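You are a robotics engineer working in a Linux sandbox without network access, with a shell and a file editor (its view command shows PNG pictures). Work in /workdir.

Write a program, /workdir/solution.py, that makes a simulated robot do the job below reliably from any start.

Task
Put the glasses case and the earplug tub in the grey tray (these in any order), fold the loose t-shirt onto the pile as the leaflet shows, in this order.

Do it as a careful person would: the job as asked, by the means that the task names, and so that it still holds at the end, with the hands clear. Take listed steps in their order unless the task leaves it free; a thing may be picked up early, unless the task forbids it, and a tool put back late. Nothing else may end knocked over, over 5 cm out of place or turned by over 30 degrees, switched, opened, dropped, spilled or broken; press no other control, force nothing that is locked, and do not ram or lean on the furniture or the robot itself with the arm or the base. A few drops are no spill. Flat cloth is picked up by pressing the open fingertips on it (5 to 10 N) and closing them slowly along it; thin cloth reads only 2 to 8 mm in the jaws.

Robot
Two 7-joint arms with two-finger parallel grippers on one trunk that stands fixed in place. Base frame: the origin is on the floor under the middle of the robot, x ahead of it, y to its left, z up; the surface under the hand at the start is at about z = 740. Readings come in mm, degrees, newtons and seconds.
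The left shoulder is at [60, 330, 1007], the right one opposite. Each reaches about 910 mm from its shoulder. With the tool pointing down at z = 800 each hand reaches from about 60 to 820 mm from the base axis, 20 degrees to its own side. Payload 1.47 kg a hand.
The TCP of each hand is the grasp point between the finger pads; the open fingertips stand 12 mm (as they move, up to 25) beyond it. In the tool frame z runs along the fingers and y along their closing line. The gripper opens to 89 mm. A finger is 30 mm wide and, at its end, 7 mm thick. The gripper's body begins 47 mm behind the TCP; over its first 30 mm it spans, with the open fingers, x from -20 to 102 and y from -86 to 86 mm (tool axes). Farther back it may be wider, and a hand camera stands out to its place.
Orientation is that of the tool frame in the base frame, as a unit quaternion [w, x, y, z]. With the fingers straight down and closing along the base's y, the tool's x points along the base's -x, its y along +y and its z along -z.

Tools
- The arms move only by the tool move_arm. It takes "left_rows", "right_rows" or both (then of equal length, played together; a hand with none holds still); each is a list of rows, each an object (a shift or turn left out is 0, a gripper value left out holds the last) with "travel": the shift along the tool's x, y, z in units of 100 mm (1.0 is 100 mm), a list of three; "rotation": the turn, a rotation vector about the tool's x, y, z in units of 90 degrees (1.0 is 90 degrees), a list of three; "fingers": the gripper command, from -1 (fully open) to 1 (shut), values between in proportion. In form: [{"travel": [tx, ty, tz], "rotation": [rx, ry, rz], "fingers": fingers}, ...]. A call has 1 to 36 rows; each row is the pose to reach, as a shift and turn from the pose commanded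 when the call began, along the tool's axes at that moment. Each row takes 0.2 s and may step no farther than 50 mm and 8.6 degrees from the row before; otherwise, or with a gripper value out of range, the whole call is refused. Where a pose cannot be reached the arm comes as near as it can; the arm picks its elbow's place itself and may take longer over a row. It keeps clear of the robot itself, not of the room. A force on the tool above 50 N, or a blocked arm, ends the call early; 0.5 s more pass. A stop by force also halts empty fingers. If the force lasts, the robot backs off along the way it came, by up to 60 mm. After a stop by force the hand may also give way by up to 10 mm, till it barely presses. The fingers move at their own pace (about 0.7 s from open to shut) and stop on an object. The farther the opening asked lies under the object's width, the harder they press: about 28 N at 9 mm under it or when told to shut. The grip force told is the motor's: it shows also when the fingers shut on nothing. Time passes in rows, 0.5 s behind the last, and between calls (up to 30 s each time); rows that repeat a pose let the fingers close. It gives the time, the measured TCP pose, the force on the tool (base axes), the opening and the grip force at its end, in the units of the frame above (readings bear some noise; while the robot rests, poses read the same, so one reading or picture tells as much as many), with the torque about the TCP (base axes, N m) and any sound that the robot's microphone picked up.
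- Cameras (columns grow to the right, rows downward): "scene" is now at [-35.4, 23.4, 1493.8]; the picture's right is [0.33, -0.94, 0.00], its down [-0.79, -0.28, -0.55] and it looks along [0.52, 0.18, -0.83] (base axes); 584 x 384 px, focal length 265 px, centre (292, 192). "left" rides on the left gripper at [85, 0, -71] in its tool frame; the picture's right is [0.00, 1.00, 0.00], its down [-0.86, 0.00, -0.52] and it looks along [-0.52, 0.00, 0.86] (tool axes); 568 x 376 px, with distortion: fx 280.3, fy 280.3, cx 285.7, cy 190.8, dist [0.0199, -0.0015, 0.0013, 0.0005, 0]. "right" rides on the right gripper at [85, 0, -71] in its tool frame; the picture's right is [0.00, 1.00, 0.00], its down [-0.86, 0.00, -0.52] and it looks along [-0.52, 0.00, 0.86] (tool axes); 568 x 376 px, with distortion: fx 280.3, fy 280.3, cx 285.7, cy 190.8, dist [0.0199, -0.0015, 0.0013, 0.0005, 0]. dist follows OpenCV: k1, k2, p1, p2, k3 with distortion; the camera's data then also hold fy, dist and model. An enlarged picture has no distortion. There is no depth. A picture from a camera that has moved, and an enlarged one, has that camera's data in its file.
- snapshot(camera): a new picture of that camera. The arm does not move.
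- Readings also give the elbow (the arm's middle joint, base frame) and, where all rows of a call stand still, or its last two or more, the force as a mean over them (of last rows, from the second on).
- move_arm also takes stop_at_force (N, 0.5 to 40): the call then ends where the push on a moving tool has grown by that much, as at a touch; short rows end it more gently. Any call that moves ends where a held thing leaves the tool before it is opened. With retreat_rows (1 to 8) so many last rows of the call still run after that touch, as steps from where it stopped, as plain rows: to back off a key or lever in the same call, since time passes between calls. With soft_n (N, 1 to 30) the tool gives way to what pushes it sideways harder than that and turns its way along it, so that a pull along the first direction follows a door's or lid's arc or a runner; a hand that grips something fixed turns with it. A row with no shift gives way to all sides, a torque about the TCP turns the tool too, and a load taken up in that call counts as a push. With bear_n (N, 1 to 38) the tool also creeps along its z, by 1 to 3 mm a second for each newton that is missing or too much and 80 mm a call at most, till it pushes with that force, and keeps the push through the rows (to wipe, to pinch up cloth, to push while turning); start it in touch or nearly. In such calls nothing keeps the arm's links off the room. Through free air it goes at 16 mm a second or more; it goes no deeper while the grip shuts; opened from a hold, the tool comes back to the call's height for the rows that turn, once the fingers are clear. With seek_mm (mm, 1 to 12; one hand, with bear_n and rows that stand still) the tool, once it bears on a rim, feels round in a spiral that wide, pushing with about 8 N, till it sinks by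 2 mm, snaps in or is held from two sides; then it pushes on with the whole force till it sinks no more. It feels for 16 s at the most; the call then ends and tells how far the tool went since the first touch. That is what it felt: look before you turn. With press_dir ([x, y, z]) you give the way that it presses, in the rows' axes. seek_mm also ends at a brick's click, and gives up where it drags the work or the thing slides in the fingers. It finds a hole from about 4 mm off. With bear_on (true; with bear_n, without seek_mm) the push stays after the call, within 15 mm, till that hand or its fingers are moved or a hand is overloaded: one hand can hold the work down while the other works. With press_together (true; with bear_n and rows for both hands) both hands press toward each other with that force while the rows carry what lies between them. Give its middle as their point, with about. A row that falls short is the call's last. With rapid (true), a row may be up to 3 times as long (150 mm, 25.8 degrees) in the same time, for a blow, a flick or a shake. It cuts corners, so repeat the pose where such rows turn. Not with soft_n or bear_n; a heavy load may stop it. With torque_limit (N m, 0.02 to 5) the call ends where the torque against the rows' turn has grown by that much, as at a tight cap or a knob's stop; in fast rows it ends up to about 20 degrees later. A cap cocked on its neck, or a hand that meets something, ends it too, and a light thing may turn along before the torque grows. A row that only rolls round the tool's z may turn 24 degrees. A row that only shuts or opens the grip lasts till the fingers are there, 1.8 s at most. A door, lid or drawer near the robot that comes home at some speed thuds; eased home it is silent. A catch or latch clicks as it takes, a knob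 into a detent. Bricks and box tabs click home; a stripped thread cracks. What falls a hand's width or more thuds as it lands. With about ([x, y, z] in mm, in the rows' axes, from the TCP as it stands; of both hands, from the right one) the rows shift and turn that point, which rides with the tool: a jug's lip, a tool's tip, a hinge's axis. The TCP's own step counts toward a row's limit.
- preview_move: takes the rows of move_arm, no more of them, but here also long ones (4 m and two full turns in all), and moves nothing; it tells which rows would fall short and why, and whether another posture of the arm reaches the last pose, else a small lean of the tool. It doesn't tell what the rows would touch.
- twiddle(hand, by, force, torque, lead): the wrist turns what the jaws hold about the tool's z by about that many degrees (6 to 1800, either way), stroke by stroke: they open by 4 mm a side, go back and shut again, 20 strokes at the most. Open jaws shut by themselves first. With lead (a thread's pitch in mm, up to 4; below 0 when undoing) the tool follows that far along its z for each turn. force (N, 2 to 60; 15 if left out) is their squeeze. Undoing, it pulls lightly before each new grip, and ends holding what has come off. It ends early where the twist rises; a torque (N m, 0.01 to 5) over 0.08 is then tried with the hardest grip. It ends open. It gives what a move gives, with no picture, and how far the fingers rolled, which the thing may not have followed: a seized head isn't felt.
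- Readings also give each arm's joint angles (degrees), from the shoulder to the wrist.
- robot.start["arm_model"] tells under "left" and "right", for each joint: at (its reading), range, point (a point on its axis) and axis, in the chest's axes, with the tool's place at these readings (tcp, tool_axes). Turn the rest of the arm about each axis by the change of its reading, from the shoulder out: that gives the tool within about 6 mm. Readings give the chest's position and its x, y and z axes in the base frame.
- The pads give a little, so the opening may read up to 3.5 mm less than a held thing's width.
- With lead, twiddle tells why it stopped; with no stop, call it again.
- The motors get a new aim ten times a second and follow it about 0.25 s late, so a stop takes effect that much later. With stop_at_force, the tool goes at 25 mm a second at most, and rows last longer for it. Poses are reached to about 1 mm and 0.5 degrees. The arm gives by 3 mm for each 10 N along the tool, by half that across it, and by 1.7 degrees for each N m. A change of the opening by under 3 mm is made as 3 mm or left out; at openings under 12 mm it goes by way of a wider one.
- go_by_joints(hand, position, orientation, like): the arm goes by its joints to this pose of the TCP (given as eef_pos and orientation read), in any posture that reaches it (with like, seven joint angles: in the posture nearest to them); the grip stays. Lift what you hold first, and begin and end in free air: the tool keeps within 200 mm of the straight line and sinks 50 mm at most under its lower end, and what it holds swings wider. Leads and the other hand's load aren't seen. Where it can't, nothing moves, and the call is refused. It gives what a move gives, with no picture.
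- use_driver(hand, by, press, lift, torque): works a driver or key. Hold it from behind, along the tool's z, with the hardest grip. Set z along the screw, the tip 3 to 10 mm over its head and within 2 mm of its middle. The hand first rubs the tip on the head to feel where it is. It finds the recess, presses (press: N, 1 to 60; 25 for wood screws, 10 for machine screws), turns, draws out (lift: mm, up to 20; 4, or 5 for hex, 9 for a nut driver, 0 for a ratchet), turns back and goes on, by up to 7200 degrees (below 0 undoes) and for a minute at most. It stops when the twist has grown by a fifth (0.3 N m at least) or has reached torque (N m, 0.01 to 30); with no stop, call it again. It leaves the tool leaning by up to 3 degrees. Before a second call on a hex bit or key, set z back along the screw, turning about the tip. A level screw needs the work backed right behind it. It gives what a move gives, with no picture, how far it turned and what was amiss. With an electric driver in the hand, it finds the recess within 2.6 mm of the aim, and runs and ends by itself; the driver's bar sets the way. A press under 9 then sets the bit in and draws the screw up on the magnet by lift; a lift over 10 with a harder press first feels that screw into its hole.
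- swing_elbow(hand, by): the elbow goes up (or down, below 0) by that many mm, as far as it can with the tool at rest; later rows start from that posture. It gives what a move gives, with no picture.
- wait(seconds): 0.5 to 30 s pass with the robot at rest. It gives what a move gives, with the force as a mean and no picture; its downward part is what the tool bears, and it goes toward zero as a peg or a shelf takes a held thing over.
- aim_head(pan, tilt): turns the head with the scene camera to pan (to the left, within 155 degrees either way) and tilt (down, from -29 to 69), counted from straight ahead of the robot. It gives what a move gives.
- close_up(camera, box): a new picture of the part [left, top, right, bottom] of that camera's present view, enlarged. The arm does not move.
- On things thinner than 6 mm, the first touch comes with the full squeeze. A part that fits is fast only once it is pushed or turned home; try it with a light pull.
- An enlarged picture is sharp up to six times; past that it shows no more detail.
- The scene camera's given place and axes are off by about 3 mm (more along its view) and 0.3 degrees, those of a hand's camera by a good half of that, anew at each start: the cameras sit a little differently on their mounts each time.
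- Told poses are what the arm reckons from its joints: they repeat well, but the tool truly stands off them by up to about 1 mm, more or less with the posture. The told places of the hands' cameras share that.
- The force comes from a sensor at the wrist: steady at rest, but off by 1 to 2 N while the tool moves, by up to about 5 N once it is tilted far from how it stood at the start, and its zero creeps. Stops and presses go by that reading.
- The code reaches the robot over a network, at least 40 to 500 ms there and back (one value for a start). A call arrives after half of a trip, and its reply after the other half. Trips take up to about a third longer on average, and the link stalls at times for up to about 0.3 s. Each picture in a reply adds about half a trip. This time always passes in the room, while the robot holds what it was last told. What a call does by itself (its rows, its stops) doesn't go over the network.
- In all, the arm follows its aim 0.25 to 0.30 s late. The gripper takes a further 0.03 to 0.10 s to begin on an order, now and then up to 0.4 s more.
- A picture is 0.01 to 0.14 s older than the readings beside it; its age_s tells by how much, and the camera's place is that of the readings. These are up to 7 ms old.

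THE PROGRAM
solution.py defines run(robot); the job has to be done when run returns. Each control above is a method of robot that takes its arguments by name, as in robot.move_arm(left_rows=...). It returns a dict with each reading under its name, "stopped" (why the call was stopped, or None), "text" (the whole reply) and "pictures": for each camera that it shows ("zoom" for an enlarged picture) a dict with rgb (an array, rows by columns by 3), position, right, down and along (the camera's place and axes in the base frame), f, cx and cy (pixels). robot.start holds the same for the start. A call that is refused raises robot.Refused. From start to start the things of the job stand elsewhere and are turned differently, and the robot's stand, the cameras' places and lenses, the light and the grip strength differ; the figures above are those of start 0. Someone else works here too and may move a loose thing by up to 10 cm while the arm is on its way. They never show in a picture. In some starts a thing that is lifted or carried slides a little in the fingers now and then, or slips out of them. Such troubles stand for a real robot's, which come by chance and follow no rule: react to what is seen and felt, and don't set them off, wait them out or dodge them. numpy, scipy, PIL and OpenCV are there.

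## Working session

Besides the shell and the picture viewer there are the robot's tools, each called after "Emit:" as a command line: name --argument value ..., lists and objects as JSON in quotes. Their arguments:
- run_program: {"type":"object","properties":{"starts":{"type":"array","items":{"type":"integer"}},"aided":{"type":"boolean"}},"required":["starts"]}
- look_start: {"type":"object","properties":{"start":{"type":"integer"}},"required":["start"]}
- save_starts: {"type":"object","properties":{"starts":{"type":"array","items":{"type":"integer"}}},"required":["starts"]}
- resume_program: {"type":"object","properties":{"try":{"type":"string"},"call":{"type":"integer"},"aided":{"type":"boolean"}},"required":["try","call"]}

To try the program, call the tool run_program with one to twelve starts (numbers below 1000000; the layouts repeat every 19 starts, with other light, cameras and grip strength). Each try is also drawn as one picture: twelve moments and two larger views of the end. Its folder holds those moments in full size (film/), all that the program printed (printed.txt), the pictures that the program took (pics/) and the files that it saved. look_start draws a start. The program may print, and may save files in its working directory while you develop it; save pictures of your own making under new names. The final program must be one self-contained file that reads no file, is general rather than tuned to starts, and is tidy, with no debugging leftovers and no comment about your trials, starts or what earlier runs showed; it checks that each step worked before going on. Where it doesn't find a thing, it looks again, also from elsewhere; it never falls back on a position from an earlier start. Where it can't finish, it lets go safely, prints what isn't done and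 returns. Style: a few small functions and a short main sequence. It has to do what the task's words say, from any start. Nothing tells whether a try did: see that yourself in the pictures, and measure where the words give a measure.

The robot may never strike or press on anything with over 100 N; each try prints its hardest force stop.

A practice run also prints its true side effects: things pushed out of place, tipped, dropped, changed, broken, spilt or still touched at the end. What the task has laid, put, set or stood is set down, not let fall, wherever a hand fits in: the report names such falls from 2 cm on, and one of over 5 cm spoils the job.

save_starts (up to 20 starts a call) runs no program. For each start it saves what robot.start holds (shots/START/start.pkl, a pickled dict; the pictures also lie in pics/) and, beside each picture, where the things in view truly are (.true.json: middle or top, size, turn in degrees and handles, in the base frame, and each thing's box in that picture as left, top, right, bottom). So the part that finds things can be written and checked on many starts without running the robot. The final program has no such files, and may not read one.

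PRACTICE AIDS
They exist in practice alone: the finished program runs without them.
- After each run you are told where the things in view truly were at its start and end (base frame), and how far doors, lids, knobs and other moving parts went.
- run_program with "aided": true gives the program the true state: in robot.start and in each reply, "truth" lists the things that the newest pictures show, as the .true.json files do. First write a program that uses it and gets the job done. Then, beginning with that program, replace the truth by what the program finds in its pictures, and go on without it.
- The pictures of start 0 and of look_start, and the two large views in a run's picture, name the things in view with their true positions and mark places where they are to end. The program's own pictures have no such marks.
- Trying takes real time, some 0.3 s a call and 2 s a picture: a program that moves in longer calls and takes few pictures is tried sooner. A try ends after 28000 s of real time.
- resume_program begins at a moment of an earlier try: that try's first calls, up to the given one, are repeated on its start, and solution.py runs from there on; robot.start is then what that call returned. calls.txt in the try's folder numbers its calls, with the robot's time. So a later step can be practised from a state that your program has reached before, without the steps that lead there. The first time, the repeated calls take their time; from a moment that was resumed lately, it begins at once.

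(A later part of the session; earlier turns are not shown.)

```bash
cd /workdir; cat dev/src/e_shirt.py
```

```text
# ---------------------------------------------------------------- handling cloth

DIAGONAL = 745.0  # from a sleeve's tip to the opposite corner of the hem, as held in the fingers
HALF_WIDTH = PILE_WIDTH / 2
FOLD = 126.0  # from the shirt's middle line to a folded side, which spreads a little later on
GATHERED = 18.0  # how much cloth a pinch takes in from either side


def drape(length, height, friction=0.35):
    """How far from under the hand the end of a cloth lies that trails over the table from that height."""
    hanging = np.linspace(0, length - 1, 400)
    pull = friction * (length - hanging)
    return np.interp(height, np.hypot(pull, hanging) - pull, length - hanging + pull * np.arcsinh(hanging / pull))


def bench_of(pile):
    """Frame at the near right corner of the folding place: left of the pile and not too near the shoulders."""
    x, y = pile.at((-5 - PILE_LENGTH / 2, HALF_WIDTH))
    x = np.clip(x, 300, 355)
    return Frame(np.array([x, np.clip(y, 295 - x, 100)]), 0)


def survey(arms, pile):
    """Parks the hands; returns an enlarged scene picture of the folding place and the shirt's mask in it."""
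    def find(scene):
        picture = arms.zoom(scene, pile, (-220, 420), (HALF_WIDTH, 1080))
        mask = cloth_mask(picture, pile)
        return (picture, mask) if area(mask) > 15000 else None

    return search(arms, find, "loose shirt")


def over(hand, point, z, heading):
    """An aim at a point of the table; far out it leans, and only so that both fingertips stay level."""
    out = outward(hand, point)
    free = np.interp(np.linalg.norm(point - SHOULDERS[hand][:2]), (698, 700, 760, 810), (180, 55, 40, 15))
    heading = np.clip(heading, out - free, out + free)
    return in_reach(hand, aim(point, z, heading), nearest_turn(heading, out, 180), margin=4)


def look_closely(arms, pile, spots):
    """Holds each hand over its (point, heading); returns the cloth that its camera sees around that point."""
    if len(spots) > 1 and np.linalg.norm(spots[LEFT][0] - spots[RIGHT][0]) < 180:
        raise Setback("the cloth is too narrow for both hands")
    low = {hand: over(hand, point, TABLE_Z, heading) for hand, (point, heading) in spots.items()}
    arms.move({hand: low[hand] + np.r_[leaned(low[hand][4:]).apply([0, 0, 130])[0], 0, 0, 0] for hand in spots})
    return {hand: cloth_mask(arms.look(hand), pile, point) for hand, (point, _) in spots.items()}


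def pinch(arms, spots, opening=42, z=TABLE_Z):
    """Presses the open fingertips on the cloth at each hand's (point, heading) and closes them slowly."""
    low = {hand: over(hand, point, z + 9, heading) for hand, (point, heading) in spots.items()}
    arms.openings.update(dict.fromkeys(spots, opening))
    arms.move({hand: low[hand] + 60 * UP for hand in spots}, low)
    arms.fingers(spots, opening, rows=7, bear_n=8)
    arms.fingers(spots, 0, rows=3)


def let_go(arms, away, slide=18):
    """Opens the hands and lifts each off the cloth, a little toward its direction so that the pinched edge falls flat."""
    arms.fingers(away, 40)
    arms.move({hand: arms.aims[hand] + [*(slide * unit(away[hand])), 35, 0, 0, 0] for hand in away}, step=15)
    arms.rise(away, TABLE_Z + 150)


def put_down(arms, pile):
    """After a setback: lays what a hand still holds on the folding place, and leaves both hands open."""
    holders = [hand for hand in HANDS if arms.has_cloth(hand)][:1]
    others = [hand for hand in HANDS if hand not in holders]
    try:
        arms.fingers(others, 40)
        arms.rise(others, TABLE_Z + 150)
        arms.move({hand: PARKED[hand] for hand in others})
        for hand in holders:
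            arms.rise([hand], TABLE_Z + 450)
            arms.move(*[{hand: aim(bench_of(pile).at((190, y)), TABLE_Z + h, 20)} for y, h in ((150, 600), (310, 40))])
            let_go(arms, {hand: 90})
    except Setback:
        arms.fingers(HANDS, 40)


# ---------------------------------------------------------------- the leaflet's steps

def trail(arms, pile, tip):
    """Hangs the shirt from a corner and trails it over the table to the left; returns its other end and its length."""
    heading = nearest_turn(tip.angle, outward(LEFT, tip.origin), 180)
    tip = corner(look_closely(arms, pile, {LEFT: (tip.origin, heading)})[LEFT], tip.angle + 180)
    pinch(arms, {LEFT: (tip.at((22, 0)), heading)})
    arms.rise([LEFT], TABLE_Z + 250)
    length, lengths = 750, np.arange(350, 800, 5)
    for _ in range(3):
        heights = (length + 50) * np.array([1.04, 0.975, 0.9, 0.775, 0.6, 0.41])
        arms.move(*[{LEFT: aim(bench_of(pile).at((215, 60 + drape(length + 50, h))), TABLE_Z + h, 0)} for h in heights], step=35)
        end = corner(cloth_mask(arms.look("scene"), pile), -90).origin
        length = np.interp(np.linalg.norm(arms.tip(LEFT)[:2] - end), [drape(n, heights[-1]) for n in lengths], lengths)
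        _log("  length", round(length), end)
        if np.linalg.norm(end - SHOULDERS[RIGHT][:2]) < 775:
            return end, length
    raise Setback("the trailing end of the shirt is out of reach")


def stretch_out(arms, pile, end, length):
    """Takes the trailing end in the right hand, and lays the shirt down stretched between the hands."""
    tip = corner(look_closely(arms, pile, {RIGHT: (end, 90)})[RIGHT], -90)
    pinch(arms, {RIGHT: (tip.at((22, 0)), 90)})
    arms.rise([RIGHT], TABLE_Z + 120)
    bench, span = bench_of(pile), min(length - 25, 715)
    path = [(400, 590), (480, 570), (480, 510)] + [(525 - drape(500, h), h) for h in (440, 340, 240, 140, 35)]
    if V["old_path"]: path = [(400, 480)] + [(455 - drape(430, h), h) for h in (430, 340, 240, 140, 35)]
    arms.move(*[{LEFT: drawn_in(LEFT, aim(bench.at((x, 50 + span)), TABLE_Z + h, -90)),
                 RIGHT: drawn_in(RIGHT, aim(bench.at((x, 50)), TABLE_Z + h, 90))} for x, h in path], step=40)
    let_go(arms, {LEFT: 120, RIGHT: 180})


def abreast(bench, span, left, right, turned=90):
    """Aims for both hands, span apart along the table's edge, each given as (ahead of the bench, height, lean)."""
    return {hand: drawn_in(hand, aim(bench.at((x, y)), TABLE_Z + h, heading, (lean, 0)))
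            for hand, (x, h, lean), y, heading in ((LEFT, left, 690, 90), (RIGHT, right, 690 - span, turned))}


def turn_over(arms, pile, shirt):
    """Hangs the shirt from its far shoulder and hem corner, and lays it on its other face with that side folded in."""
    bench, heading = bench_of(pile), shirt.angle + 180
    seen = look_closely(arms, pile, {LEFT: (shirt.at((49, 142)), heading), RIGHT: (shirt.at(HEM - 35), heading)})
    neck = np.clip(shirt.local(corner(seen[LEFT], heading).origin)[1], NECK[1] - 20, NECK[1] + 20)
    grips = {LEFT: shirt.at(edge_point(seen[LEFT], shirt, neck + V["u"]) + (20, 0)),
             RIGHT: corner(seen[RIGHT], shirt.angle + 35).at((22, 0))}
    pinch(arms, {hand: (grips[hand], heading) for hand in HANDS}, opening=2 * GATHERED)
    arms.move({LEFT: aim(bench.at((340, 620)), TABLE_Z + 210, 65), RIGHT: aim(bench.at((140, 90)), TABLE_Z + 230, 90)})
    path = [(545, 525, 45), (535, 490, 45), (465, 455, 40), (400, 375, 35), (320, 330, 30), (200, 230, 25), (110, 130, 25), (65, 50, 25), (55, 20, 25), (30, 13, 25)]
    hem = [(545, 595, 30), (535, 560, 30), (465, 525, 30), (400, 445, 25), (320, 400, 20), (200, 300, 15), (V["over"] + 65, 200, 5), (V["over"], 110, 0), (V["over"] + V["mid"], 65, -10), (V["back"], 20, -20)]
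    arms.move(abreast(bench, 608, (400, 540, 35), (400, 610, 25)),
              *[abreast(bench, 608 + 6 * (pair[1][1] < 100), *pair) for pair in zip(path, hem)], step=40)
    let_go(arms, {LEFT: 170, RIGHT: 0}, 28)


def spread_face_down(arms, pile):
    """Step 1, with the near side of step 2: returns the shirt's frame and mask."""
    tip = corner(survey(arms, pile)[1], 145)
    for _ in range(8):
        if _tm.time() - _T0 > V["time"] + 1200: raise Setback("dev time")
        stretch_out(arms, pile, *trail(arms, pile, tip))
        picture, mask = survey(arms, pile)
        shirt, tip = find_shirt(mask, 0.65), far_corner(mask)
        if shirt is not None:
            break
    else:
        raise Setback("the shirt does not spread out")
    for _ in range(1 if is_face_up(picture, shirt) else 2):
        turn_over(arms, pile, shirt)
        mask = survey(arms, pile)[1]
        shirt = find_shirt(mask, 0.88)
        if shirt is None:
            raise Setback("the shirt does not lie flat")
    return shirt, mask


def fold_far_side(arms, pile, shirt, mask):
    """Step 2: takes the far side by the sleeve and the hem's corner and folds it in, to the width of the pile."""
    along, across = shirt.local(GRID[mask]).T
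    stations = np.arange(100, min(660, along.max()), 50)
    near_side = np.polyfit(stations, [across[np.abs(along - v) < 20].min() for v in stations], 1)
    heading, out = shirt.angle + 180, 275
    edge = np.interp(out, (SHOULDER[1], SLEEVE[1]), (SHOULDER[0], SLEEVE[0]))
    seen = look_closely(arms, pile, {LEFT: (shirt.at((edge, out)), heading), RIGHT: (shirt.at(HEM), heading)})
    grips = {LEFT: edge_point(seen[LEFT], shirt, out) + (20, 0),
             RIGHT: shirt.local(corner(seen[RIGHT], shirt.angle + 35).origin) - (20, V["corner_in"])}
    pinch(arms, {hand: (shirt.at(grips[hand]), heading) for hand in HANDS}, opening=2 * GATHERED)
    _log("  near_side", np.polyval(near_side, [100, 660]), grips)

    def swung(hand, out, up):
        v, u = grips[hand] + (V["taut"] * (-0.7 if hand == LEFT else 0.3), -GATHERED)
        fold = np.clip(2 * FOLD + np.polyval(near_side, v), FOLD - 40, FOLD + 15)
        flap = u - fold - (28 if hand == LEFT else 10)
        return aim(shirt.at((v, fold + out * flap)), TABLE_Z + 16 + up * flap, heading, (10 * (1 - out), 0))

    arms.move(*[{hand: swung(hand, *point) for hand in HANDS}
                for point in ((0.95, 0.45), (0.5, 0.8), (-0.1, 0.9), (-0.6, 0.6), (-0.8, 0.15), (-1, 0))], step=25)
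    let_go(arms, dict.fromkeys(HANDS, 180))


def measure_strip(arms, pile):
    """Checks that the shirt lies as a straight strip of the pile's width; returns its frame and mask."""
    mask = survey(arms, pile)[1]
    strip, long, wide = bounding_box(mask)
    strip = Frame(strip.origin, nearest_turn(strip.angle, -90, 90))
    _log("  size", round(long), round(wide))
    if abs(long - HEM[0]) > 40 or abs(wide - 2 * FOLD - 25) > 35 or area(mask) < 0.86 * long * wide:
        raise Setback(f"the shirt, {long:.0f} by {wide:.0f}, is not a straight strip")
    return strip, mask


def side_by_side(middle, z, heading, span):
    """Aims for both hands on a line from the right one to the left one; their cameras face along it."""
    offset = span / 2 * unit(heading)
    return {LEFT: aim(middle + offset, z, heading), RIGHT: aim(middle - offset, z, heading)}


def gather(arms, grips, inward, opening, tilt):
    """Holds the cloth down with one finger at each grip, and sweeps all layers of its end up to there with the other."""
    way = unit(inward)
    low = {hand: aim(grips[hand] - opening / 2 * way, TABLE_Z + 16, inward + 90 * np.sign(-way[1]), tilt * way) for hand in HANDS}
    arms.openings.update(dict.fromkeys(HANDS, opening))
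    arms.move({hand: low[hand] + 60 * UP for hand in HANDS}, low)
    arms.fingers(HANDS, opening, rows=8, bear_n=V["force"])
    arms.fingers(HANDS, 0, rows=V["rows"], shift=opening / 2 * way, bear_n=V["force"])


def comb_out(arms, direction, comb, height):
    """Lets go of an end that was laid in a direction, and strokes what was gathered there on with the rear fingers."""
    way = unit(direction)
    arms.fingers(HANDS, 40, rows=3, shift=20 * way)
    arms.move(*[{hand: arms.aims[hand] + [*(on * way), up, 0, 0, 0] for hand in HANDS}
                for on, up in ((comb, height), (comb + 10, 50))], step=12)
    arms.rise(HANDS, TABLE_Z + 150)


def fold_hem(arms, pile):
    """Step 3: draws the strip within reach of both hands and lays its hem up to the collar; returns that one's frame."""
    strip, mask = measure_strip(arms, pile)
    heading, sides = strip.angle + 90, {LEFT: 1, RIGHT: -1}
    seen = look_closely(arms, pile, {hand: (end_point(mask, strip, sides[hand]), heading) for hand in HANDS})
    grips = {hand: end_point(seen[hand], strip, sides[hand]) - V["hd"] * unit(strip.angle) for hand in HANDS}
    _log("  ends", grips)
    gather(arms, grips, strip.angle + 180, V["hd"] + 14, V["ht"])
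    span = np.linalg.norm(grips[LEFT] - grips[RIGHT]) + V["hem_taut"]
    goal = np.array([max(441, pile.origin[0] - 32), 285])
    arms.move(side_by_side((grips[LEFT] + grips[RIGHT]) / 2, TABLE_Z + 90, heading, span),
              *[side_by_side(goal - (0, v), TABLE_Z + h, 0, span) for v, h in ((585, 220), (335, 310))], step=35)
    cloth = GRID[cloth_mask(arms.look(LEFT), pile)]
    shoulders = cloth[cloth[:, 1] > cloth[:, 1].max() - 90, 0]
    collar = np.array([(shoulders.min() + shoulders.max()) / 2, cloth[:, 1].max()])
    _log("  collar", collar - goal, np.ptp(shoulders), span)
    collar = Frame(collar, bearing(goal - (0, 450) - collar))
    arms.move(*[side_by_side(collar.at((V["reach"] + back, 0)), TABLE_Z + h, collar.angle + 90, span)
                for back, h in ((170, 265), (85, 165), (45, 80), (30, 34), (0, 25))], step=35)
    comb_out(arms, collar.angle + 180, *V["hcomb"])
    return collar, min(span, np.ptp(shoulders) - 50)


def lift_packet(arms, collar, span):
    """Takes the packet by its shoulders and the hem on them, until both hands hold that many layers; returns their distance."""
    def held(v, h):
        return side_by_side(collar.at((V["reach"] + V["pd"] + v, 0)), TABLE_Z + h, collar.angle + 90, span)

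    for _ in range(3):
        gather(arms, {hand: grip[:2] for hand, grip in held(0, 0).items()}, collar.angle, min(V["reach"] + V["pd"] + 2, 88), V["pt"])
        _log("  first", arms.width(LEFT), arms.width(RIGHT))
        arms.move(held(15, 100), held(70, 190), step=25)
        _log("  lifted", arms.width(LEFT), arms.width(RIGHT))
        if min(map(arms.width, HANDS)) > 5.3:
            return span
        arms.move(held(15, 100), held(-5, 25), step=25)
        comb_out(arms, collar.angle + 180, 10, 15)
        span -= 14
    raise Setback("the hands do not get hold of all layers")


def lay_on_pile(arms, pile, collar, span):
    """Step 4: lifts the packet and draws it onto the pile over the near end, which turns it over."""
    arms.go_home()
    if V["stereo"]: stereo(arms, "packet", LEFT, collar.at((180, 0)), 0, 1100)
    span = lift_packet(arms, collar, span) + V["p_taut"]
    hanging, end = 282 + (V["reach"] - 68) / 2 - (V["reach"] + V["pd"] - 80), V["end"] - 180
    arms.move(*[side_by_side(collar.at((v, 0)), TABLE_Z + h, collar.angle + 90, span) for v, h in ((190, 265), (280, hanging + 100))], step=35)
    _log("  hanging", hanging, span, arms.width(LEFT), arms.width(RIGHT))
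    if min(map(arms.width, HANDS)) < 4.5:
        raise Setback("a shoulder slipped out of the fingers")

    def laying(x, h):
        return side_by_side(pile.at((end + x, 0)), PILE_Z + h, pile.angle + 90, span)

    arms.move(side_by_side(pile.at((-90, 130)), PILE_Z + hanging + 55, 55, span), laying(-30, hanging + 45), step=30)
    arms.move(laying(-30, hanging - 25), *[laying(drape(hanging, h, 0.6) - 25, h) for h in hanging * np.array([0.85, 0.7, 0.5, 0.3, 0.12])],
              laying(hanging + V["drag"], V["low"]), step=20)
    comb_out(arms, pile.angle, *V["pcomb"])


def scan_pile(arms, pile):
    """Heights and colours on the pile's grid, from four pictures of the right hand's camera."""
    arms.go_home()
    _log("  stereo", "pile", _N[0], *pile.origin)
    arms.openings[RIGHT], pictures = 89, []
    for spot in ((45, -55), (45, -10), (-45, -10), (-45, -55)):
        arms.move({RIGHT: aim(pile.at(spot), 1165, 90, (0, 17))})
        pictures.append(arms.look(RIGHT))
    return relief(pictures, pile)


def clear_pile(arms, pile):
    """Takes the shirt back to the folding place if it lies on the pile."""
    top = on_the_pile(*scan_pile(arms, pile))
    if area(top) > 20000:
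        depth = cv2.distanceTransform(top.astype(np.uint8), cv2.DIST_L2, 5)
        pinch(arms, {RIGHT: (pile.at(PILE_GRID[np.unravel_index(np.argmax(depth), top.shape)]), 90)}, z=PILE_Z + 8)
        put_down(arms, pile)


def stereo(arms, name, hand, point, heading, z=1030):
    _log("  stereo", name, _N[0], *point)
    for dx, dy in ((-40, -30), (-40, 30), (40, 30), (40, -30))[::1]:
        arms.move({hand: aim(Frame(point, heading).at((dy - 50, dx)), z, heading, 17 * unit(heading))})
        arms.look(hand)
    arms.look("scene")
    arms.move(HOME)


def pat(arms, pile, spot):
    """Presses the shirt on the pile flat at one place."""
    low = over(RIGHT, pile.at(np.clip(spot, (-160, -120), (160, 120))), PILE_Z + 24, 90)
    arms.openings[RIGHT] = 36
    arms.move({RIGHT: low + 60 * UP}, {RIGHT: low})
    arms.fingers([RIGHT], 36, rows=10, bear_n=15)
    arms.rise([RIGHT], PILE_Z + 90)


def tuck_in(arms, pile, heights, colours):
    points = PILE_GRID[on_the_pile(heights, colours)]
    for side in (-1, 1):
        out = points[:, 1] * side
        if out.max() > 150:
            x = np.clip(points[out > out.max() - 5, 0].mean(), -150, 130)
            _log("  tuck", side, x, out.max())
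            outside, inside = (over(RIGHT, pile.at((x, side * y)), PILE_Z + 5, 90) for y in (out.max() + 30, 150))
            arms.openings[RIGHT] = 40
            arms.move({RIGHT: outside + 70 * UP}, {RIGHT: outside})
            arms.move({RIGHT: inside}, {RIGHT: inside + [0, 6 * side, 10, 0, 0, 0]}, step=8)
            arms.rise([RIGHT], PILE_Z + 90)


def smooth_down(arms, pile):
    """Pats down what stands up on the laid shirt, and checks the result."""
    scan = scan_pile(arms, pile)
    for _ in range(2):
        arms.look("scene"); _log("  flaws", flaws(*scan))
        spots = bumps(*scan, 10)
        tuck_in(arms, pile, *scan)
        for spot in spots:
            pat(arms, pile, spot)
        scan = scan_pile(arms, pile)
    arms.look("scene"); _log("  flaws", flaws(*scan))


def fold_shirt(arms, pile):
    """Folds the shirt onto the pile, beginning anew after a setback."""
    if V["scramble"]:
        pinch(arms, {LEFT: (GRID[survey(arms, pile)[1]].mean(0) + V["scramble"], 0)})
        put_down(arms, pile)
    for attempt in range(6):
        try:
            if attempt:
                if _tm.time() - _T0 > V["time"]: break
                clear_pile(arms, pile)
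            fold_far_side(arms, pile, *spread_face_down(arms, pile))
            lay_on_pile(arms, pile, *fold_hem(arms, pile))
            smooth_down(arms, pile)
            if not attempt and not V["scramble"] and _tm.time() - _T0 < 3000: raise Setback("forced")
            return True
        except (Setback, arms.robot.Refused) as setback:
            print(f"Beginning the shirt anew: {setback}.")
            _log("Setback", setback)
            put_down(arms, pile)
    return False


def run(robot):
    arms = Arms(robot)
    arms.straighten_up()
    pile = locate_pile(arms)
    for thing in (TUB, CASE):
        stow(arms, thing, pile)
    fold_shirt(arms, pile)
    arms.go_home()
```

Emit:
run_program --starts '[0,1,2,3,4,5,6,8,10,13,14,17]' --aided true

```text
start 0: the program ran to its end; ended at 791 s after 344 calls; force stops 0; side effects: none; picture: runs/040_start0/film.png
truly, at the start (base frame, mm): glasses case middle [378.0, -100.0, 799.0], turned -78.0 degrees; grey tray inside top [718.0, -80.0, 744.0], turned -90.0 degrees; earplug tub middle [488.0, -80.0, 796.0], turned -90.0 degrees; orange work t-shirt middle [486.0, 316.0, 761.0], its own corners (two of the hem, then the upper outer ends) [[383.0, 340.0, 761.0], [433.0, 302.0, 759.0], [383.0, 331.0, 741.0], [348.0, 510.0, 741.0]], the middle of its top edge [558.0, 447.0, 741.0], 25% lying open; folded work t-shirt middle [452.0, -114.0, 769.0], turned -89.0 degrees; folded work t-shirt middle [469.0, -109.0, 749.0], turned -91.0 degrees
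truly, at the end (base frame, mm): glasses case middle [715.0, -114.0, 764.0], turned -90.0 degrees; grey tray inside top [718.0, -80.0, 744.0], turned -90.0 degrees; earplug tub middle [712.0, 5.0, 761.0], turned -13.0 degrees; orange work t-shirt middle [507.0, 451.0, 746.0], its own corners (two of the hem, then the upper outer ends) [[662.0, 103.0, 742.0], [442.0, 119.0, 755.0], [525.0, 588.0, 748.0], [801.0, 626.0, 741.0]], the middle of its top edge [453.0, 752.0, 742.0], 73% lying open; folded work t-shirt middle [452.0, -114.0, 769.0], turned -89.0 degrees; folded work t-shirt middle [469.0, -109.0, 749.0], turned -91.0 degrees; grey tray middle [718.0, -80.0, 755.0], turned -90.0 degrees
Beginning the shirt anew: the shirt does not lie flat.
rt 5485 calls 344

start 1: the program ran to its end; ended at 639 s after 325 calls; force stops 0; side effects: none; picture: runs/040_start1/film.png
truly, at the start (base frame, mm): glasses case middle [328.0, -250.0, 799.0], turned -78.0 degrees; grey tray inside top [668.0, -230.0, 744.0], turned -90.0 degrees; earplug tub middle [438.0, -230.0, 796.0], turned -90.0 degrees; orange work t-shirt middle [458.0, 262.0, 761.0], its own corners (two of the hem, then the upper outer ends) [[353.0, 258.0, 761.0], [410.0, 234.0, 759.0], [355.0, 250.0, 741.0], [274.0, 413.0, 741.0]], the middle of its top edge [493.0, 407.0, 741.0], 25% lying open; folded work t-shirt middle [402.0, -264.0, 769.0], turned -89.0 degrees; folded work t-shirt middle [419.0, -259.0, 749.0], turned -91.0 degrees; grey tray middle [668.0, -230.0, 755.0], turned -90.0 degrees
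truly, at the end (base frame, mm): glasses case middle [670.0, -265.0, 764.0], turned -90.0 degrees; grey tray inside top [668.0, -230.0, 744.0], turned -90.0 degrees; earplug tub middle [670.0, -147.0, 761.0], turned -11.0 degrees; orange work t-shirt middle [386.0, -263.0, 793.0], its own corners (two of the hem, then the upper outer ends) [[545.0, -172.0, 797.0], [458.0, -369.0, 781.0], [396.0, -214.0, 804.0], [489.0, -181.0, 793.0]], the middle of its top edge [572.0, -262.0, 781.0], 28% lying open; folded work t-shirt middle [402.0, -264.0, 769.0], turned -89.0 degrees; folded work t-shirt middle [419.0, -259.0, 749.0], turned -91.0 degrees; grey tray middle [668.0, -230.0, 755.0], turned -90.0 degrees
rt 4377 calls 325

start 2: the program ran to its end; ended at 1171 s after 485 calls; force stops 0; side effects: none; picture: runs/040_start2/film.png
truly, at the start (base frame, mm): glasses case middle [478.0, -200.0, 799.0], turned -78.0 degrees; grey tray inside top [818.0, -180.0, 744.0], turned -90.0 degrees; earplug tub middle [588.0, -180.0, 796.0], turned -90.0 degrees; orange work t-shirt middle [664.0, 274.0, 761.0], its own corners (two of the hem, then the upper outer ends) [[560.0, 276.0, 761.0], [615.0, 249.0, 759.0], [561.0, 267.0, 741.0], [489.0, 434.0, 741.0]], the middle of its top edge [707.0, 418.0, 741.0], 25% lying open; folded work t-shirt middle [552.0, -214.0, 769.0], turned -89.0 degrees; folded work t-shirt middle [569.0, -209.0, 749.0], turned -91.0 degrees
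truly, at the end (base frame, mm): glasses case middle [812.0, -217.0, 764.0], turned -91.0 degrees; grey tray inside top [818.0, -180.0, 744.0], turned -90.0 degrees; earplug tub middle [811.0, -93.0, 761.0], turned -8.0 degrees; orange work t-shirt middle [547.0, -218.0, 792.0], its own corners (two of the hem, then the upper outer ends) [[700.0, -143.0, 794.0], [686.0, -252.0, 787.0], [557.0, -141.0, 802.0], [625.0, -141.0, 798.0]], the middle of its top edge [716.0, -194.0, 785.0], 25% lying open; folded work t-shirt middle [552.0, -214.0, 769.0], turned -89.0 degrees; folded work t-shirt middle [569.0, -209.0, 749.0], turned -91.0 degrees
Beginning the shirt anew: the shirt does not lie flat.
rt 6655 calls 485

start 3: the program ran to its end; ended at 720 s after 361 calls; force stops 0; side effects: none; picture: runs/040_start3/film.png
truly, at the start (base frame, mm): glasses case middle [378.0, -250.0, 799.0], turned -78.0 degrees; grey tray inside top [718.0, -230.0, 744.0], turned -90.0 degrees; earplug tub middle [488.0, -230.0, 796.0], turned -90.0 degrees; orange work t-shirt middle [500.0, 237.0, 761.0], its own corners (two of the hem, then the upper outer ends) [[409.0, 288.0, 761.0], [445.0, 238.0, 759.0], [406.0, 280.0, 741.0], [422.0, 461.0, 741.0]], the middle of its top edge [606.0, 343.0, 741.0], 25% lying open; folded work t-shirt middle [452.0, -264.0, 769.0], turned -89.0 degrees; folded work t-shirt middle [469.0, -259.0, 749.0], turned -91.0 degrees; grey tray middle [718.0, -230.0, 755.0], turned -90.0 degrees
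truly, at the end (base frame, mm): glasses case middle [719.0, -265.0, 764.0], turned -91.0 degrees; grey tray inside top [718.0, -230.0, 744.0], turned -90.0 degrees; earplug tub middle [720.0, -148.0, 761.0], turned -12.0 degrees; orange work t-shirt middle [462.0, 199.0, 771.0], its own corners (two of the hem, then the upper outer ends) [[562.0, 175.0, 794.0], [501.0, 341.0, 742.0], [510.0, 158.0, 769.0], [473.0, 190.0, 741.0]], the middle of its top edge [586.0, 182.0, 760.0], 17% lying open; folded work t-shirt middle [452.0, -264.0, 769.0], turned -89.0 degrees; folded work t-shirt middle [469.0, -259.0, 749.0], turned -91.0 degrees; grey tray middle [718.0, -230.0, 755.0], turned -90.0 degrees
Beginning the shirt anew: forced.
Beginning the shirt anew: a hand holds no cloth.
rt 5181 calls 361

start 4: the program ran to its end; ended at 786 s after 375 calls; force stops 0; side effects: none; picture: runs/040_start4/film.png
truly, at the start (base frame, mm): glasses case middle [328.0, -200.0, 799.0], turned -78.0 degrees; grey tray inside top [668.0, -180.0, 744.0], turned -90.0 degrees; earplug tub middle [438.0, -180.0, 796.0], turned -90.0 degrees; orange work t-shirt middle [438.0, 301.0, 761.0], its own corners (two of the hem, then the upper outer ends) [[339.0, 336.0, 761.0], [383.0, 293.0, 759.0], [338.0, 327.0, 741.0], [321.0, 508.0, 741.0]], the middle of its top edge [524.0, 424.0, 741.0], 25% lying open; folded work t-shirt middle [402.0, -214.0, 769.0], turned -89.0 degrees; folded work t-shirt middle [419.0, -209.0, 749.0], turned -91.0 degrees
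truly, at the end (base frame, mm): glasses case middle [667.0, -217.0, 764.0], turned -90.0 degrees; grey tray inside top [668.0, -180.0, 744.0], turned -90.0 degrees; earplug tub middle [666.0, -95.0, 761.0], turned -12.0 degrees; orange work t-shirt middle [424.0, 403.0, 750.0], its own corners (two of the hem, then the upper outer ends) [[318.0, 34.0, 744.0], [467.0, 166.0, 743.0], [446.0, 611.0, 779.0], [672.0, 413.0, 741.0]], the middle of its top edge [437.0, 692.0, 742.0], 54% lying open; folded work t-shirt middle [402.0, -214.0, 769.0], turned -89.0 degrees; folded work t-shirt middle [419.0, -209.0, 749.0], turned -91.0 degrees; grey tray middle [668.0, -180.0, 755.0], turned -90.0 degrees; t-shirt leaflet middle [839.0, -235.0, 873.0], turned -90.0 degrees
Beginning the shirt anew: the cloth is too narrow for both hands.
Beginning the shirt anew: dev time.
rt 5169 calls 375

start 5: the program ran to its end; ended at 794 s after 324 calls; force stops 0; side effects: none; picture: runs/040_start5/film.png
truly, at the start (base frame, mm): glasses case middle [377.0, -197.0, 799.0], turned -77.0 degrees; grey tray inside top [718.0, -180.0, 744.0], turned -90.0 degrees; earplug tub middle [487.0, -176.0, 796.0], turned -89.0 degrees; orange work t-shirt middle [536.0, 233.0, 761.0], its own corners (two of the hem, then the upper outer ends) [[438.0, 270.0, 761.0], [481.0, 226.0, 759.0], [437.0, 262.0, 741.0], [426.0, 444.0, 741.0]], the middle of its top edge [625.0, 354.0, 741.0], 25% lying open; folded work t-shirt middle [451.0, -210.0, 769.0], turned -88.0 degrees; folded work t-shirt middle [468.0, -204.0, 749.0], turned -91.0 degrees; grey tray middle [718.0, -180.0, 755.0], turned -90.0 degrees
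truly, at the end (base frame, mm): glasses case middle [716.0, -216.0, 764.0], turned -90.0 degrees; grey tray inside top [718.0, -180.0, 744.0], turned -90.0 degrees; earplug tub middle [717.0, -97.0, 761.0], turned -13.0 degrees; orange work t-shirt middle [485.0, 402.0, 745.0], its own corners (two of the hem, then the upper outer ends) [[823.0, 634.0, 742.0], [801.0, 175.0, 742.0], [322.0, 52.0, 764.0], [341.0, 746.0, 751.0]], the middle of its top edge [436.0, 391.0, 746.0], 76% lying open; folded work t-shirt middle [451.0, -210.0, 769.0], turned -88.0 degrees; folded work t-shirt middle [468.0, -204.0, 749.0], turned -91.0 degrees; grey tray middle [718.0, -180.0, 755.0], turned -90.0 degrees
Beginning the shirt anew: dev time.
rt 5228 calls 324

start 6: the program ran to its end; ended at 539 s after 295 calls; force stops 0; side effects: none; picture: runs/040_start6/film.png
truly, at the start (base frame, mm): glasses case middle [427.0, -228.0, 799.0], turned -77.0 degrees; grey tray inside top [768.0, -230.0, 744.0], turned -90.0 degrees; earplug tub middle [537.0, -207.0, 796.0], turned -89.0 degrees; orange work t-shirt middle [487.0, 246.0, 761.0], its own corners (two of the hem, then the upper outer ends) [[387.0, 279.0, 761.0], [432.0, 237.0, 759.0], [386.0, 271.0, 741.0], [367.0, 452.0, 741.0]], the middle of its top edge [571.0, 370.0, 741.0], 25% lying open; folded work t-shirt middle [501.0, -241.0, 769.0], turned -88.0 degrees; folded work t-shirt middle [518.0, -235.0, 749.0], turned -91.0 degrees
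truly, at the end (base frame, mm): glasses case middle [766.0, -266.0, 764.0], turned -90.0 degrees; grey tray inside top [768.0, -230.0, 744.0], turned -90.0 degrees; earplug tub middle [764.0, -148.0, 761.0], turned -80.0 degrees; orange work t-shirt middle [485.0, -234.0, 792.0], its own corners (two of the hem, then the upper outer ends) [[641.0, -176.0, 800.0], [612.0, -273.0, 794.0], [479.0, -175.0, 797.0], [577.0, -173.0, 789.0]], the middle of its top edge [653.0, -216.0, 783.0], 26% lying open; folded work t-shirt middle [501.0, -241.0, 769.0], turned -88.0 degrees; folded work t-shirt middle [518.0, -235.0, 749.0], turned -91.0 degrees; grey tray middle [768.0, -230.0, 755.0], turned -90.0 degrees
Trying the earplug tub again: the earplug tub slipped out of the fingers.
rt 3373 calls 295

start 8: the program ran to its end; ended at 630 s after 351 calls; force stops 0; side effects: none; picture: runs/040_start8/film.png
truly, at the start (base frame, mm): glasses case middle [328.0, -248.0, 799.0], turned -78.0 degrees; grey tray inside top [668.0, -230.0, 744.0], turned -90.0 degrees; earplug tub middle [438.0, -228.0, 796.0], turned -90.0 degrees; orange work t-shirt middle [462.0, 264.0, 761.0], its own corners (two of the hem, then the upper outer ends) [[357.0, 268.0, 761.0], [412.0, 240.0, 759.0], [358.0, 260.0, 741.0], [290.0, 428.0, 741.0]], the middle of its top edge [508.0, 406.0, 741.0], 25% lying open; folded work t-shirt middle [401.0, -262.0, 769.0], turned -89.0 degrees; folded work t-shirt middle [419.0, -257.0, 749.0], turned -91.0 degrees; grey tray middle [668.0, -230.0, 755.0], turned -90.0 degrees
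truly, at the end (base frame, mm): glasses case middle [667.0, -265.0, 764.0], turned -89.0 degrees; grey tray inside top [668.0, -230.0, 744.0], turned -90.0 degrees; earplug tub middle [668.0, -145.0, 761.0], turned -103.0 degrees; orange work t-shirt middle [391.0, -261.0, 792.0], its own corners (two of the hem, then the upper outer ends) [[532.0, -196.0, 798.0], [521.0, -285.0, 789.0], [411.0, -199.0, 807.0], [456.0, -200.0, 801.0]], the middle of its top edge [562.0, -251.0, 781.0], 26% lying open; folded work t-shirt middle [402.0, -262.0, 769.0], turned -89.0 degrees; folded work t-shirt middle [419.0, -257.0, 749.0], turned -91.0 degrees; grey tray middle [668.0, -230.0, 755.0], turned -90.0 degrees
rt 4279 calls 351

start 10: the program ran to its end; ended at 981 s after 491 calls; force stops 0; side effects: none; picture: runs/040_start10/film.png
truly, at the start (base frame, mm): glasses case middle [428.0, -250.0, 799.0], turned -78.0 degrees; grey tray inside top [768.0, -230.0, 744.0], turned -90.0 degrees; earplug tub middle [538.0, -230.0, 796.0], turned -90.0 degrees; orange work t-shirt middle [532.0, 211.0, 761.0], its own corners (two of the hem, then the upper outer ends) [[427.0, 216.0, 761.0], [482.0, 188.0, 759.0], [428.0, 208.0, 741.0], [362.0, 377.0, 741.0]], the middle of its top edge [580.0, 353.0, 741.0], 25% lying open; folded work t-shirt middle [502.0, -264.0, 769.0], turned -89.0 degrees; folded work t-shirt middle [519.0, -259.0, 749.0], turned -91.0 degrees
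truly, at the end (base frame, mm): glasses case middle [766.0, -266.0, 764.0], turned -90.0 degrees; grey tray inside top [768.0, -230.0, 744.0], turned -90.0 degrees; earplug tub middle [764.0, -148.0, 761.0], turned -11.0 degrees; orange work t-shirt middle [488.0, -268.0, 792.0], its own corners (two of the hem, then the upper outer ends) [[641.0, -327.0, 789.0], [635.0, -201.0, 796.0], [565.0, -219.0, 789.0], [492.0, -208.0, 809.0]], the middle of its top edge [648.0, -266.0, 786.0], 25% lying open; folded work t-shirt middle [502.0, -264.0, 769.0], turned -89.0 degrees; folded work t-shirt middle [519.0, -259.0, 749.0], turned -91.0 degrees; grey tray middle [768.0, -230.0, 755.0], turned -90.0 degrees
Beginning the shirt anew: forced.
rt 5995 calls 491

start 13: the program ran to its end; ended at 542 s after 267 calls; force stops 0; side effects: none; picture: runs/040_start13/film.png
truly, at the start (base frame, mm): glasses case middle [428.0, -100.0, 799.0], turned -78.0 degrees; grey tray inside top [768.0, -80.0, 744.0], turned -90.0 degrees; earplug tub middle [538.0, -80.0, 796.0], turned -90.0 degrees; orange work t-shirt middle [578.0, 365.0, 761.0], its own corners (two of the hem, then the upper outer ends) [[476.0, 391.0, 761.0], [524.0, 352.0, 759.0], [476.0, 382.0, 741.0], [443.0, 562.0, 741.0]], the middle of its top edge [652.0, 495.0, 741.0], 25% lying open; folded work t-shirt middle [502.0, -114.0, 769.0], turned -89.0 degrees; folded work t-shirt middle [519.0, -109.0, 749.0], turned -91.0 degrees; grey tray middle [768.0, -80.0, 755.0], turned -90.0 degrees
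truly, at the end (base frame, mm): glasses case middle [763.0, -115.0, 764.0], turned -91.0 degrees; grey tray inside top [768.0, -80.0, 744.0], turned -90.0 degrees; earplug tub middle [765.0, 7.0, 761.0], turned -14.0 degrees; orange work t-shirt middle [488.0, -122.0, 791.0], its own corners (two of the hem, then the upper outer ends) [[624.0, -8.0, 788.0], [624.0, -160.0, 786.0], [482.0, -74.0, 797.0], [579.0, -51.0, 792.0]], the middle of its top edge [667.0, -111.0, 781.0], 28% lying open; folded work t-shirt middle [502.0, -114.0, 769.0], turned -89.0 degrees; folded work t-shirt middle [519.0, -109.0, 749.0], turned -91.0 degrees
rt 3467 calls 267

start 14: the program ran to its end; ended at 738 s after 376 calls; force stops 0; side effects: none; picture: runs/040_start14/film.png
truly, at the start (base frame, mm): glasses case middle [328.0, -150.0, 799.0], turned -78.0 degrees; grey tray inside top [668.0, -130.0, 744.0], turned -90.0 degrees; earplug tub middle [438.0, -130.0, 796.0], turned -90.0 degrees; orange work t-shirt middle [465.0, 343.0, 761.0], its own corners (two of the hem, then the upper outer ends) [[360.0, 343.0, 761.0], [417.0, 317.0, 759.0], [362.0, 335.0, 741.0], [288.0, 501.0, 741.0]], the middle of its top edge [507.0, 487.0, 741.0], 25% lying open; folded work t-shirt middle [402.0, -164.0, 769.0], turned -89.0 degrees; folded work t-shirt middle [419.0, -159.0, 749.0], turned -91.0 degrees; grey tray middle [668.0, -130.0, 755.0], turned -90.0 degrees
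truly, at the end (base frame, mm): glasses case middle [667.0, -168.0, 764.0], turned -90.0 degrees; grey tray inside top [668.0, -130.0, 744.0], turned -90.0 degrees; earplug tub middle [667.0, -45.0, 761.0], turned -12.0 degrees; orange work t-shirt middle [395.0, -150.0, 793.0], its own corners (two of the hem, then the upper outer ends) [[532.0, -90.0, 789.0], [547.0, -213.0, 787.0], [416.0, -76.0, 800.0], [483.0, -100.0, 794.0]], the middle of its top edge [515.0, -147.0, 809.0], 24% lying open; folded work t-shirt middle [402.0, -164.0, 769.0], turned -89.0 degrees; folded work t-shirt middle [419.0, -159.0, 749.0], turned -91.0 degrees; grey tray middle [668.0, -130.0, 755.0], turned -90.0 degrees
Beginning the shirt anew: the shirt does not lie flat.
rt 5057 calls 376

start 17: the program ran to its end; ended at 479 s after 259 calls; force stops 0; side effects: none; picture: runs/040_start17/film.png
truly, at the start (base frame, mm): glasses case middle [327.0, -91.0, 799.0], turned -78.0 degrees; grey tray inside top [668.0, -80.0, 744.0], turned -90.0 degrees; earplug tub middle [437.0, -71.0, 796.0], turned -90.0 degrees; orange work t-shirt middle [417.0, 388.0, 761.0], its own corners (two of the hem, then the upper outer ends) [[324.0, 437.0, 761.0], [362.0, 388.0, 759.0], [322.0, 428.0, 741.0], [333.0, 610.0, 741.0]], the middle of its top edge [520.0, 496.0, 741.0], 25% lying open; folded work t-shirt middle [400.0, -105.0, 769.0], turned -89.0 degrees; folded work t-shirt middle [418.0, -99.0, 749.0], turned -91.0 degrees; grey tray middle [668.0, -80.0, 755.0], turned -90.0 degrees
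truly, at the end (base frame, mm): glasses case middle [668.0, -116.0, 764.0], turned -90.0 degrees; grey tray inside top [668.0, -80.0, 744.0], turned -90.0 degrees; earplug tub middle [667.0, 4.0, 761.0], turned -12.0 degrees; orange work t-shirt middle [391.0, -92.0, 793.0], its own corners (two of the hem, then the upper outer ends) [[506.0, 13.0, 785.0], [527.0, -139.0, 792.0], [399.0, -19.0, 801.0], [496.0, -40.0, 796.0]], the middle of its top edge [547.0, -107.0, 784.0], 24% lying open; folded work t-shirt middle [401.0, -104.0, 769.0], turned -89.0 degrees; folded work t-shirt middle [418.0, -99.0, 749.0], turned -91.0 degrees; grey tray middle [668.0, -80.0, 755.0], turned -90.0 degrees
rt 3226 calls 259
```

```bash
cd /workdir; cp -r dev/src dev/src_040; for s in 0 1 2 3 4 5 6 8 10 13 14 17; do echo "== $s"; ls runs/040_start$s | tr '\n' ' '; echo; grep -hE "flaws|numbers|Setback|tuck|size|length|first|lifted|hanging" runs/040_start$s/*.txt runs/040_start$s/*.log 2>/dev/null | grep -v "^[0-9]* .*move_arm" | cut -c1-200 | head -40; done
```

```text
== 0
calls.txt film film.png log.txt pics printed.txt solution.py steps.pkl 
  length 617 [606. 312.]
  length 623 [559. 142.]
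  length 651 [625. 274.]
  length 648 [613. 162.]
  length 784 [478. 110.]
  length 688 [426. 228.]
  length 781 [420. 120.]
  length 757 [407. 150.]
  length 667 [532. 242.]
Setback the shirt does not lie flat
== 1
calls.txt film film.png log.txt pics printed.txt solution.py steps.pkl 
  length 538 [489. 364.]
  length 566 [540.  80.]
  length 781 [498.  78.]
  length 635 [524. 246.]
  size 697 267
  first 11.0 8.7
  lifted 9.5 8.4
  hanging 276.0 205.32507943199172 9.5 8.4
  numbers [-179.  183. -149.  131.] [362. 280.] [np.float64(12.0), np.float64(4.0), np.float64(8.0)] [12. -2.] 2272.0 neck 6.0 28.0
  flaws ['something stands up']
  numbers [-175.  183. -151.  137.] [358. 288.] [np.float64(10.0), np.float64(10.0), np.float64(4.0)] [12. -4.] 2224.0 neck 6.0 26.0
  flaws []
  numbers [-173.  183. -153.  135.] [356. 288.] [np.float64(10.0), np.float64(8.0), np.float64(2.0)] [12. -4.] 2260.0 neck 4.0 26.0
  flaws []
== 2
calls.txt film film.png log.txt pics printed.txt solution.py steps.pkl 
  length 561 [599. 280.]
  length 578 [625.  40.]
  length 794 [568.   6.]
Setback the shirt does not lie flat
  length 670 [689. 164.]
  length 681 [649.  50.]
  length 663 [558. 156.]
  length 694 [541. 122.]
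  length 739 [602.  70.]
  size 691 260
  first 12.3 9.9
  lifted 10.8 9.6
  hanging 276.0 198.0 10.8 9.6
  numbers [-167.  177. -167.  123.] [344. 290.] [np.float64(28.0), np.float64(4.0), np.float64(2.0)] [ -4. -16.] 2252.0 neck 8.0 22.0
  flaws ['something sticks out']
  tuck -1 -134.84615384615384 164.0
  numbers [-169.  177. -163.  125.] [346. 288.] [np.float64(22.0), np.float64(6.0), np.float64(4.0)] [ -4. -15.] 2272.0 neck 10.0 22.0
  flaws ['something sticks out']
  tuck -1 -111.77777777777777 160.0
  numbers [-169.  177. -159.  125.] [346. 284.] [np.float64(20.0), np.float64(6.0), np.float64(4.0)] [ -4. -18.] 2232.0 neck 10.0 20.0
  flaws ['something sticks out']
== 3
calls.txt film film.png log.txt pics printed.txt solution.py steps.pkl 
  length 763 [399. 108.]
  size 682 275
  first 10.9 6.8
  lifted 10.0 4.8
  first 13.6 6.5
  lifted 12.4 6.0
  hanging 276.0 203.62778920976135 12.4 6.0
  numbers [-167.  179. -141.  141.] [346. 282.] [np.float64(4.0), np.float64(8.0), np.float64(2.0)] [26. -4.] 2060.0 neck 14.0 28.0
  flaws []
  numbers [-165.  197. -145.  141.] [362. 286.] [np.float64(8.0), np.float64(8.0), np.float64(0.0)] [26. -4.] 2032.0 neck 8.0 26.0
  flaws []
  numbers [-167.  195. -147.  141.] [362. 288.] [np.float64(10.0), np.float64(8.0), np.float64(2.0)] [26. -4.] 2056.0 neck 8.0 26.0
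  flaws []
Setback forced
  length 496 [509. 416.]
  length 514 [571.  96.]
  length 656 [534. 220.]
  length 698 [456. 174.]
Setback a hand holds no cloth
== 4
calls.txt film film.png log.txt pics printed.txt solution.py steps.pkl 
  length 534 [589. 374.]
  length 603 [606.  42.]
  length 793 [542.  62.]
  size 678 254
Setback the cloth is too narrow for both hands
  length 703 [488. 166.]
  length 692 [483. 180.]
  length 707 [472. 164.]
  length 698 [479. 172.]
Setback dev time
== 5
calls.txt film film.png log.txt pics printed.txt solution.py steps.pkl 
  length 624 [580. 262.]
  length 628 [496. 108.]
  length 795 [443.  48.]
  length 732 [462. 134.]
  length 743 [442. 124.]
  length 705 [416. 174.]
  length 789 [501.  70.]
  length 698 [407. 184.]
Setback dev time
== 6
calls.txt film film.png log.txt pics printed.txt solution.py steps.pkl 
  length 680 [513. 180.]
  size 687 264
  first 10.8 8.4
  lifted 10.0 7.6
  hanging 276.0 204.35618099126356 10.0 7.6
  numbers [-179.  179. -139.  139.] [358. 278.] [np.float64(8.0), np.float64(8.0), np.float64(8.0)] [-8. 17.] 2256.0 neck 16.0 26.0
  flaws []
  numbers [-179.  179. -139.  137.] [358. 276.] [np.float64(4.0), np.float64(6.0), np.float64(8.0)] [-8. 12.] 2244.0 neck 16.0 26.0
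  flaws []
  numbers [-179.  173. -139.  137.] [352. 276.] [np.float64(4.0), np.float64(4.0), np.float64(10.0)] [-6. 14.] 2212.0 neck 16.0 26.0
  flaws []
== 8
calls.txt film film.png log.txt pics printed.txt solution.py steps.pkl 
  length 467 [528. 454.]
  length 498 [546.  78.]
  length 679 [474. 196.]
  length 701 [451. 172.]
  size 692 276
  first 9.1 11.0
  lifted 8.4 9.5
  hanging 276.0 212.02708457228405 8.4 9.5
  numbers [-173.  183. -167.  129.] [356. 296.] [np.float64(30.0), np.float64(8.0), np.float64(4.0)] [ 0. -8.] 2216.0 neck 8.0 28.0
  flaws ['something sticks out']
  tuck -1 -131.0909090909091 164.0
  numbers [-171.  177. -167.  127.] [348. 294.] [np.float64(28.0), np.float64(6.0), np.float64(2.0)] [ 0. -8.] 2240.0 neck 6.0 24.0
  flaws ['something sticks out']
  tuck -1 -126.72727272727273 164.0
  numbers [-171.  179. -167.  127.] [350. 294.] [np.float64(30.0), np.float64(6.0), np.float64(2.0)] [  0. -10.] 2204.0 neck 6.0 24.0
  flaws ['something sticks out']
== 10
calls.txt film film.png log.txt pics printed.txt solution.py steps.pkl 
  length 727 [481. 124.]
  size 694 269
  first 12.1 9.5
  lifted 10.4 8.8
  hanging 276.0 217.90330794551488 10.4 8.8
  numbers [-177.  169. -155.  133.] [346. 288.] [np.float64(4.0), np.float64(8.0), np.float64(6.0)] [-12. -20.] 2284.0 neck 14.0 26.0
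  flaws ['something stands up']
  tuck -1 -72.12222222222222 152.0
  numbers [-179.  175. -161.  129.] [354. 290.] [np.float64(8.0), np.float64(6.0), np.float64(8.0)] [-12. -18.] 2220.0 neck 14.0 24.0
  flaws []
  tuck -1 -71.6701030927835 158.0
  numbers [-179.  167. -159.  133.] [346. 292.] [np.float64(10.0), np.float64(10.0), np.float64(8.0)] [-12. -16.] 2220.0 neck 10.0 24.0
  flaws []
Setback forced
  length 443 [548. 468.]
  length 476 [585.  60.]
  length 704 [483. 152.]
  size 689 273
  first 9.5 12.1
  lifted 8.8 10.9
  hanging 276.0 212.49233754013954 8.8 10.9
  flaws ['its front is not on top']
  tuck -1 -124.98113207547169 164.0
  flaws ['its front is not on top']
  tuck -1 -104.03076923076924 160.0
  flaws ['its front is not on top']
== 13
calls.txt film film.png log.txt pics printed.txt solution.py steps.pkl 
  length 735 [500. 170.]
  size 688 290
  first 10.4 9.7
  lifted 9.4 9.4
  hanging 276.0 226.0 9.4 9.4
  numbers [-169.  175. -187.  143.] [344. 330.] [np.float64(30.0), np.float64(10.0), np.float64(4.0)] [ -8. -14.] 1940.0 neck 10.0 26.0
  flaws ["its edges are not on the pile's", "it is not the pile's size", 'something sticks out', 'something stands up']
  tuck -1 -131.3846153846154 184.0
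  numbers [-167.  173. -179.  145.] [340. 324.] [np.float64(22.0), np.float64(12.0), np.float64(2.0)] [-10. -16.] 1892.0 neck 12.0 24.0
  flaws ["its edges are not on the pile's", "it is not the pile's size", 'something sticks out']
  tuck -1 -129.03703703703704 176.0
  numbers [-167.  175. -177.  145.] [342. 322.] [np.float64(20.0), np.float64(10.0), np.float64(2.0)] [-10. -20.] 1864.0 neck 10.0 24.0
  flaws ["its edges are not on the pile's", "it is not the pile's size", 'something sticks out', 'something stands up']
== 14
calls.txt film film.png log.txt pics printed.txt solution.py steps.pkl 
  length 595 [608. 304.]
  length 638 [616.  72.]
  length 782 [496.  76.]
Setback the shirt does not lie flat
  length 674 [624. 212.]
  length 668 [622. 130.]
  size 683 268
  first 12.5 9.1
  lifted 9.9 9.1
  hanging 276.0 206.0 9.9 9.1
  numbers [-167.  163. -139.  137.] [330. 276.] [np.float64(8.0), np.float64(4.0), np.float64(2.0)] [0. 2.] 2292.0 neck 24.0 28.0
  flaws ["it is not the pile's size", 'something stands up']
  numbers [-167.  163. -139.  139.] [330. 278.] [np.float64(6.0), np.float64(6.0), np.float64(2.0)] [0. 2.] 2364.0 neck 24.0 28.0
  flaws ["it is not the pile's size"]
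  numbers [-167.  165. -139.  139.] [332. 278.] [np.float64(6.0), np.float64(8.0), np.float64(2.0)] [0. 4.] 2316.0 neck 24.0 28.0
  flaws ["it is not the pile's size", 'something stands up']
== 17
calls.txt film film.png log.txt pics printed.txt solution.py steps.pkl 
  length 706 [601. 216.]
  size 678 260
  first 10.8 10.0
  lifted 9.6 9.6
  hanging 276.0 200.0 9.6 9.6
  numbers [-173.  175. -141.  145.] [348. 286.] [np.float64(12.0), np.float64(12.0), np.float64(8.0)] [0. 8.] 2500.0 neck 22.0 30.0
  flaws []
  numbers [-173.  175. -141.  143.] [348. 284.] [np.float64(11.0), np.float64(10.0), np.float64(10.0)] [0. 2.] 2532.0 neck 22.0 30.0
  flaws ['something stands up']
  numbers [-173.  175. -139.  143.] [348. 282.] [np.float64(8.0), np.float64(10.0), np.float64(8.0)] [-2.  2.] 2616.0 neck 20.0 26.0
  flaws ['something stands up']
```

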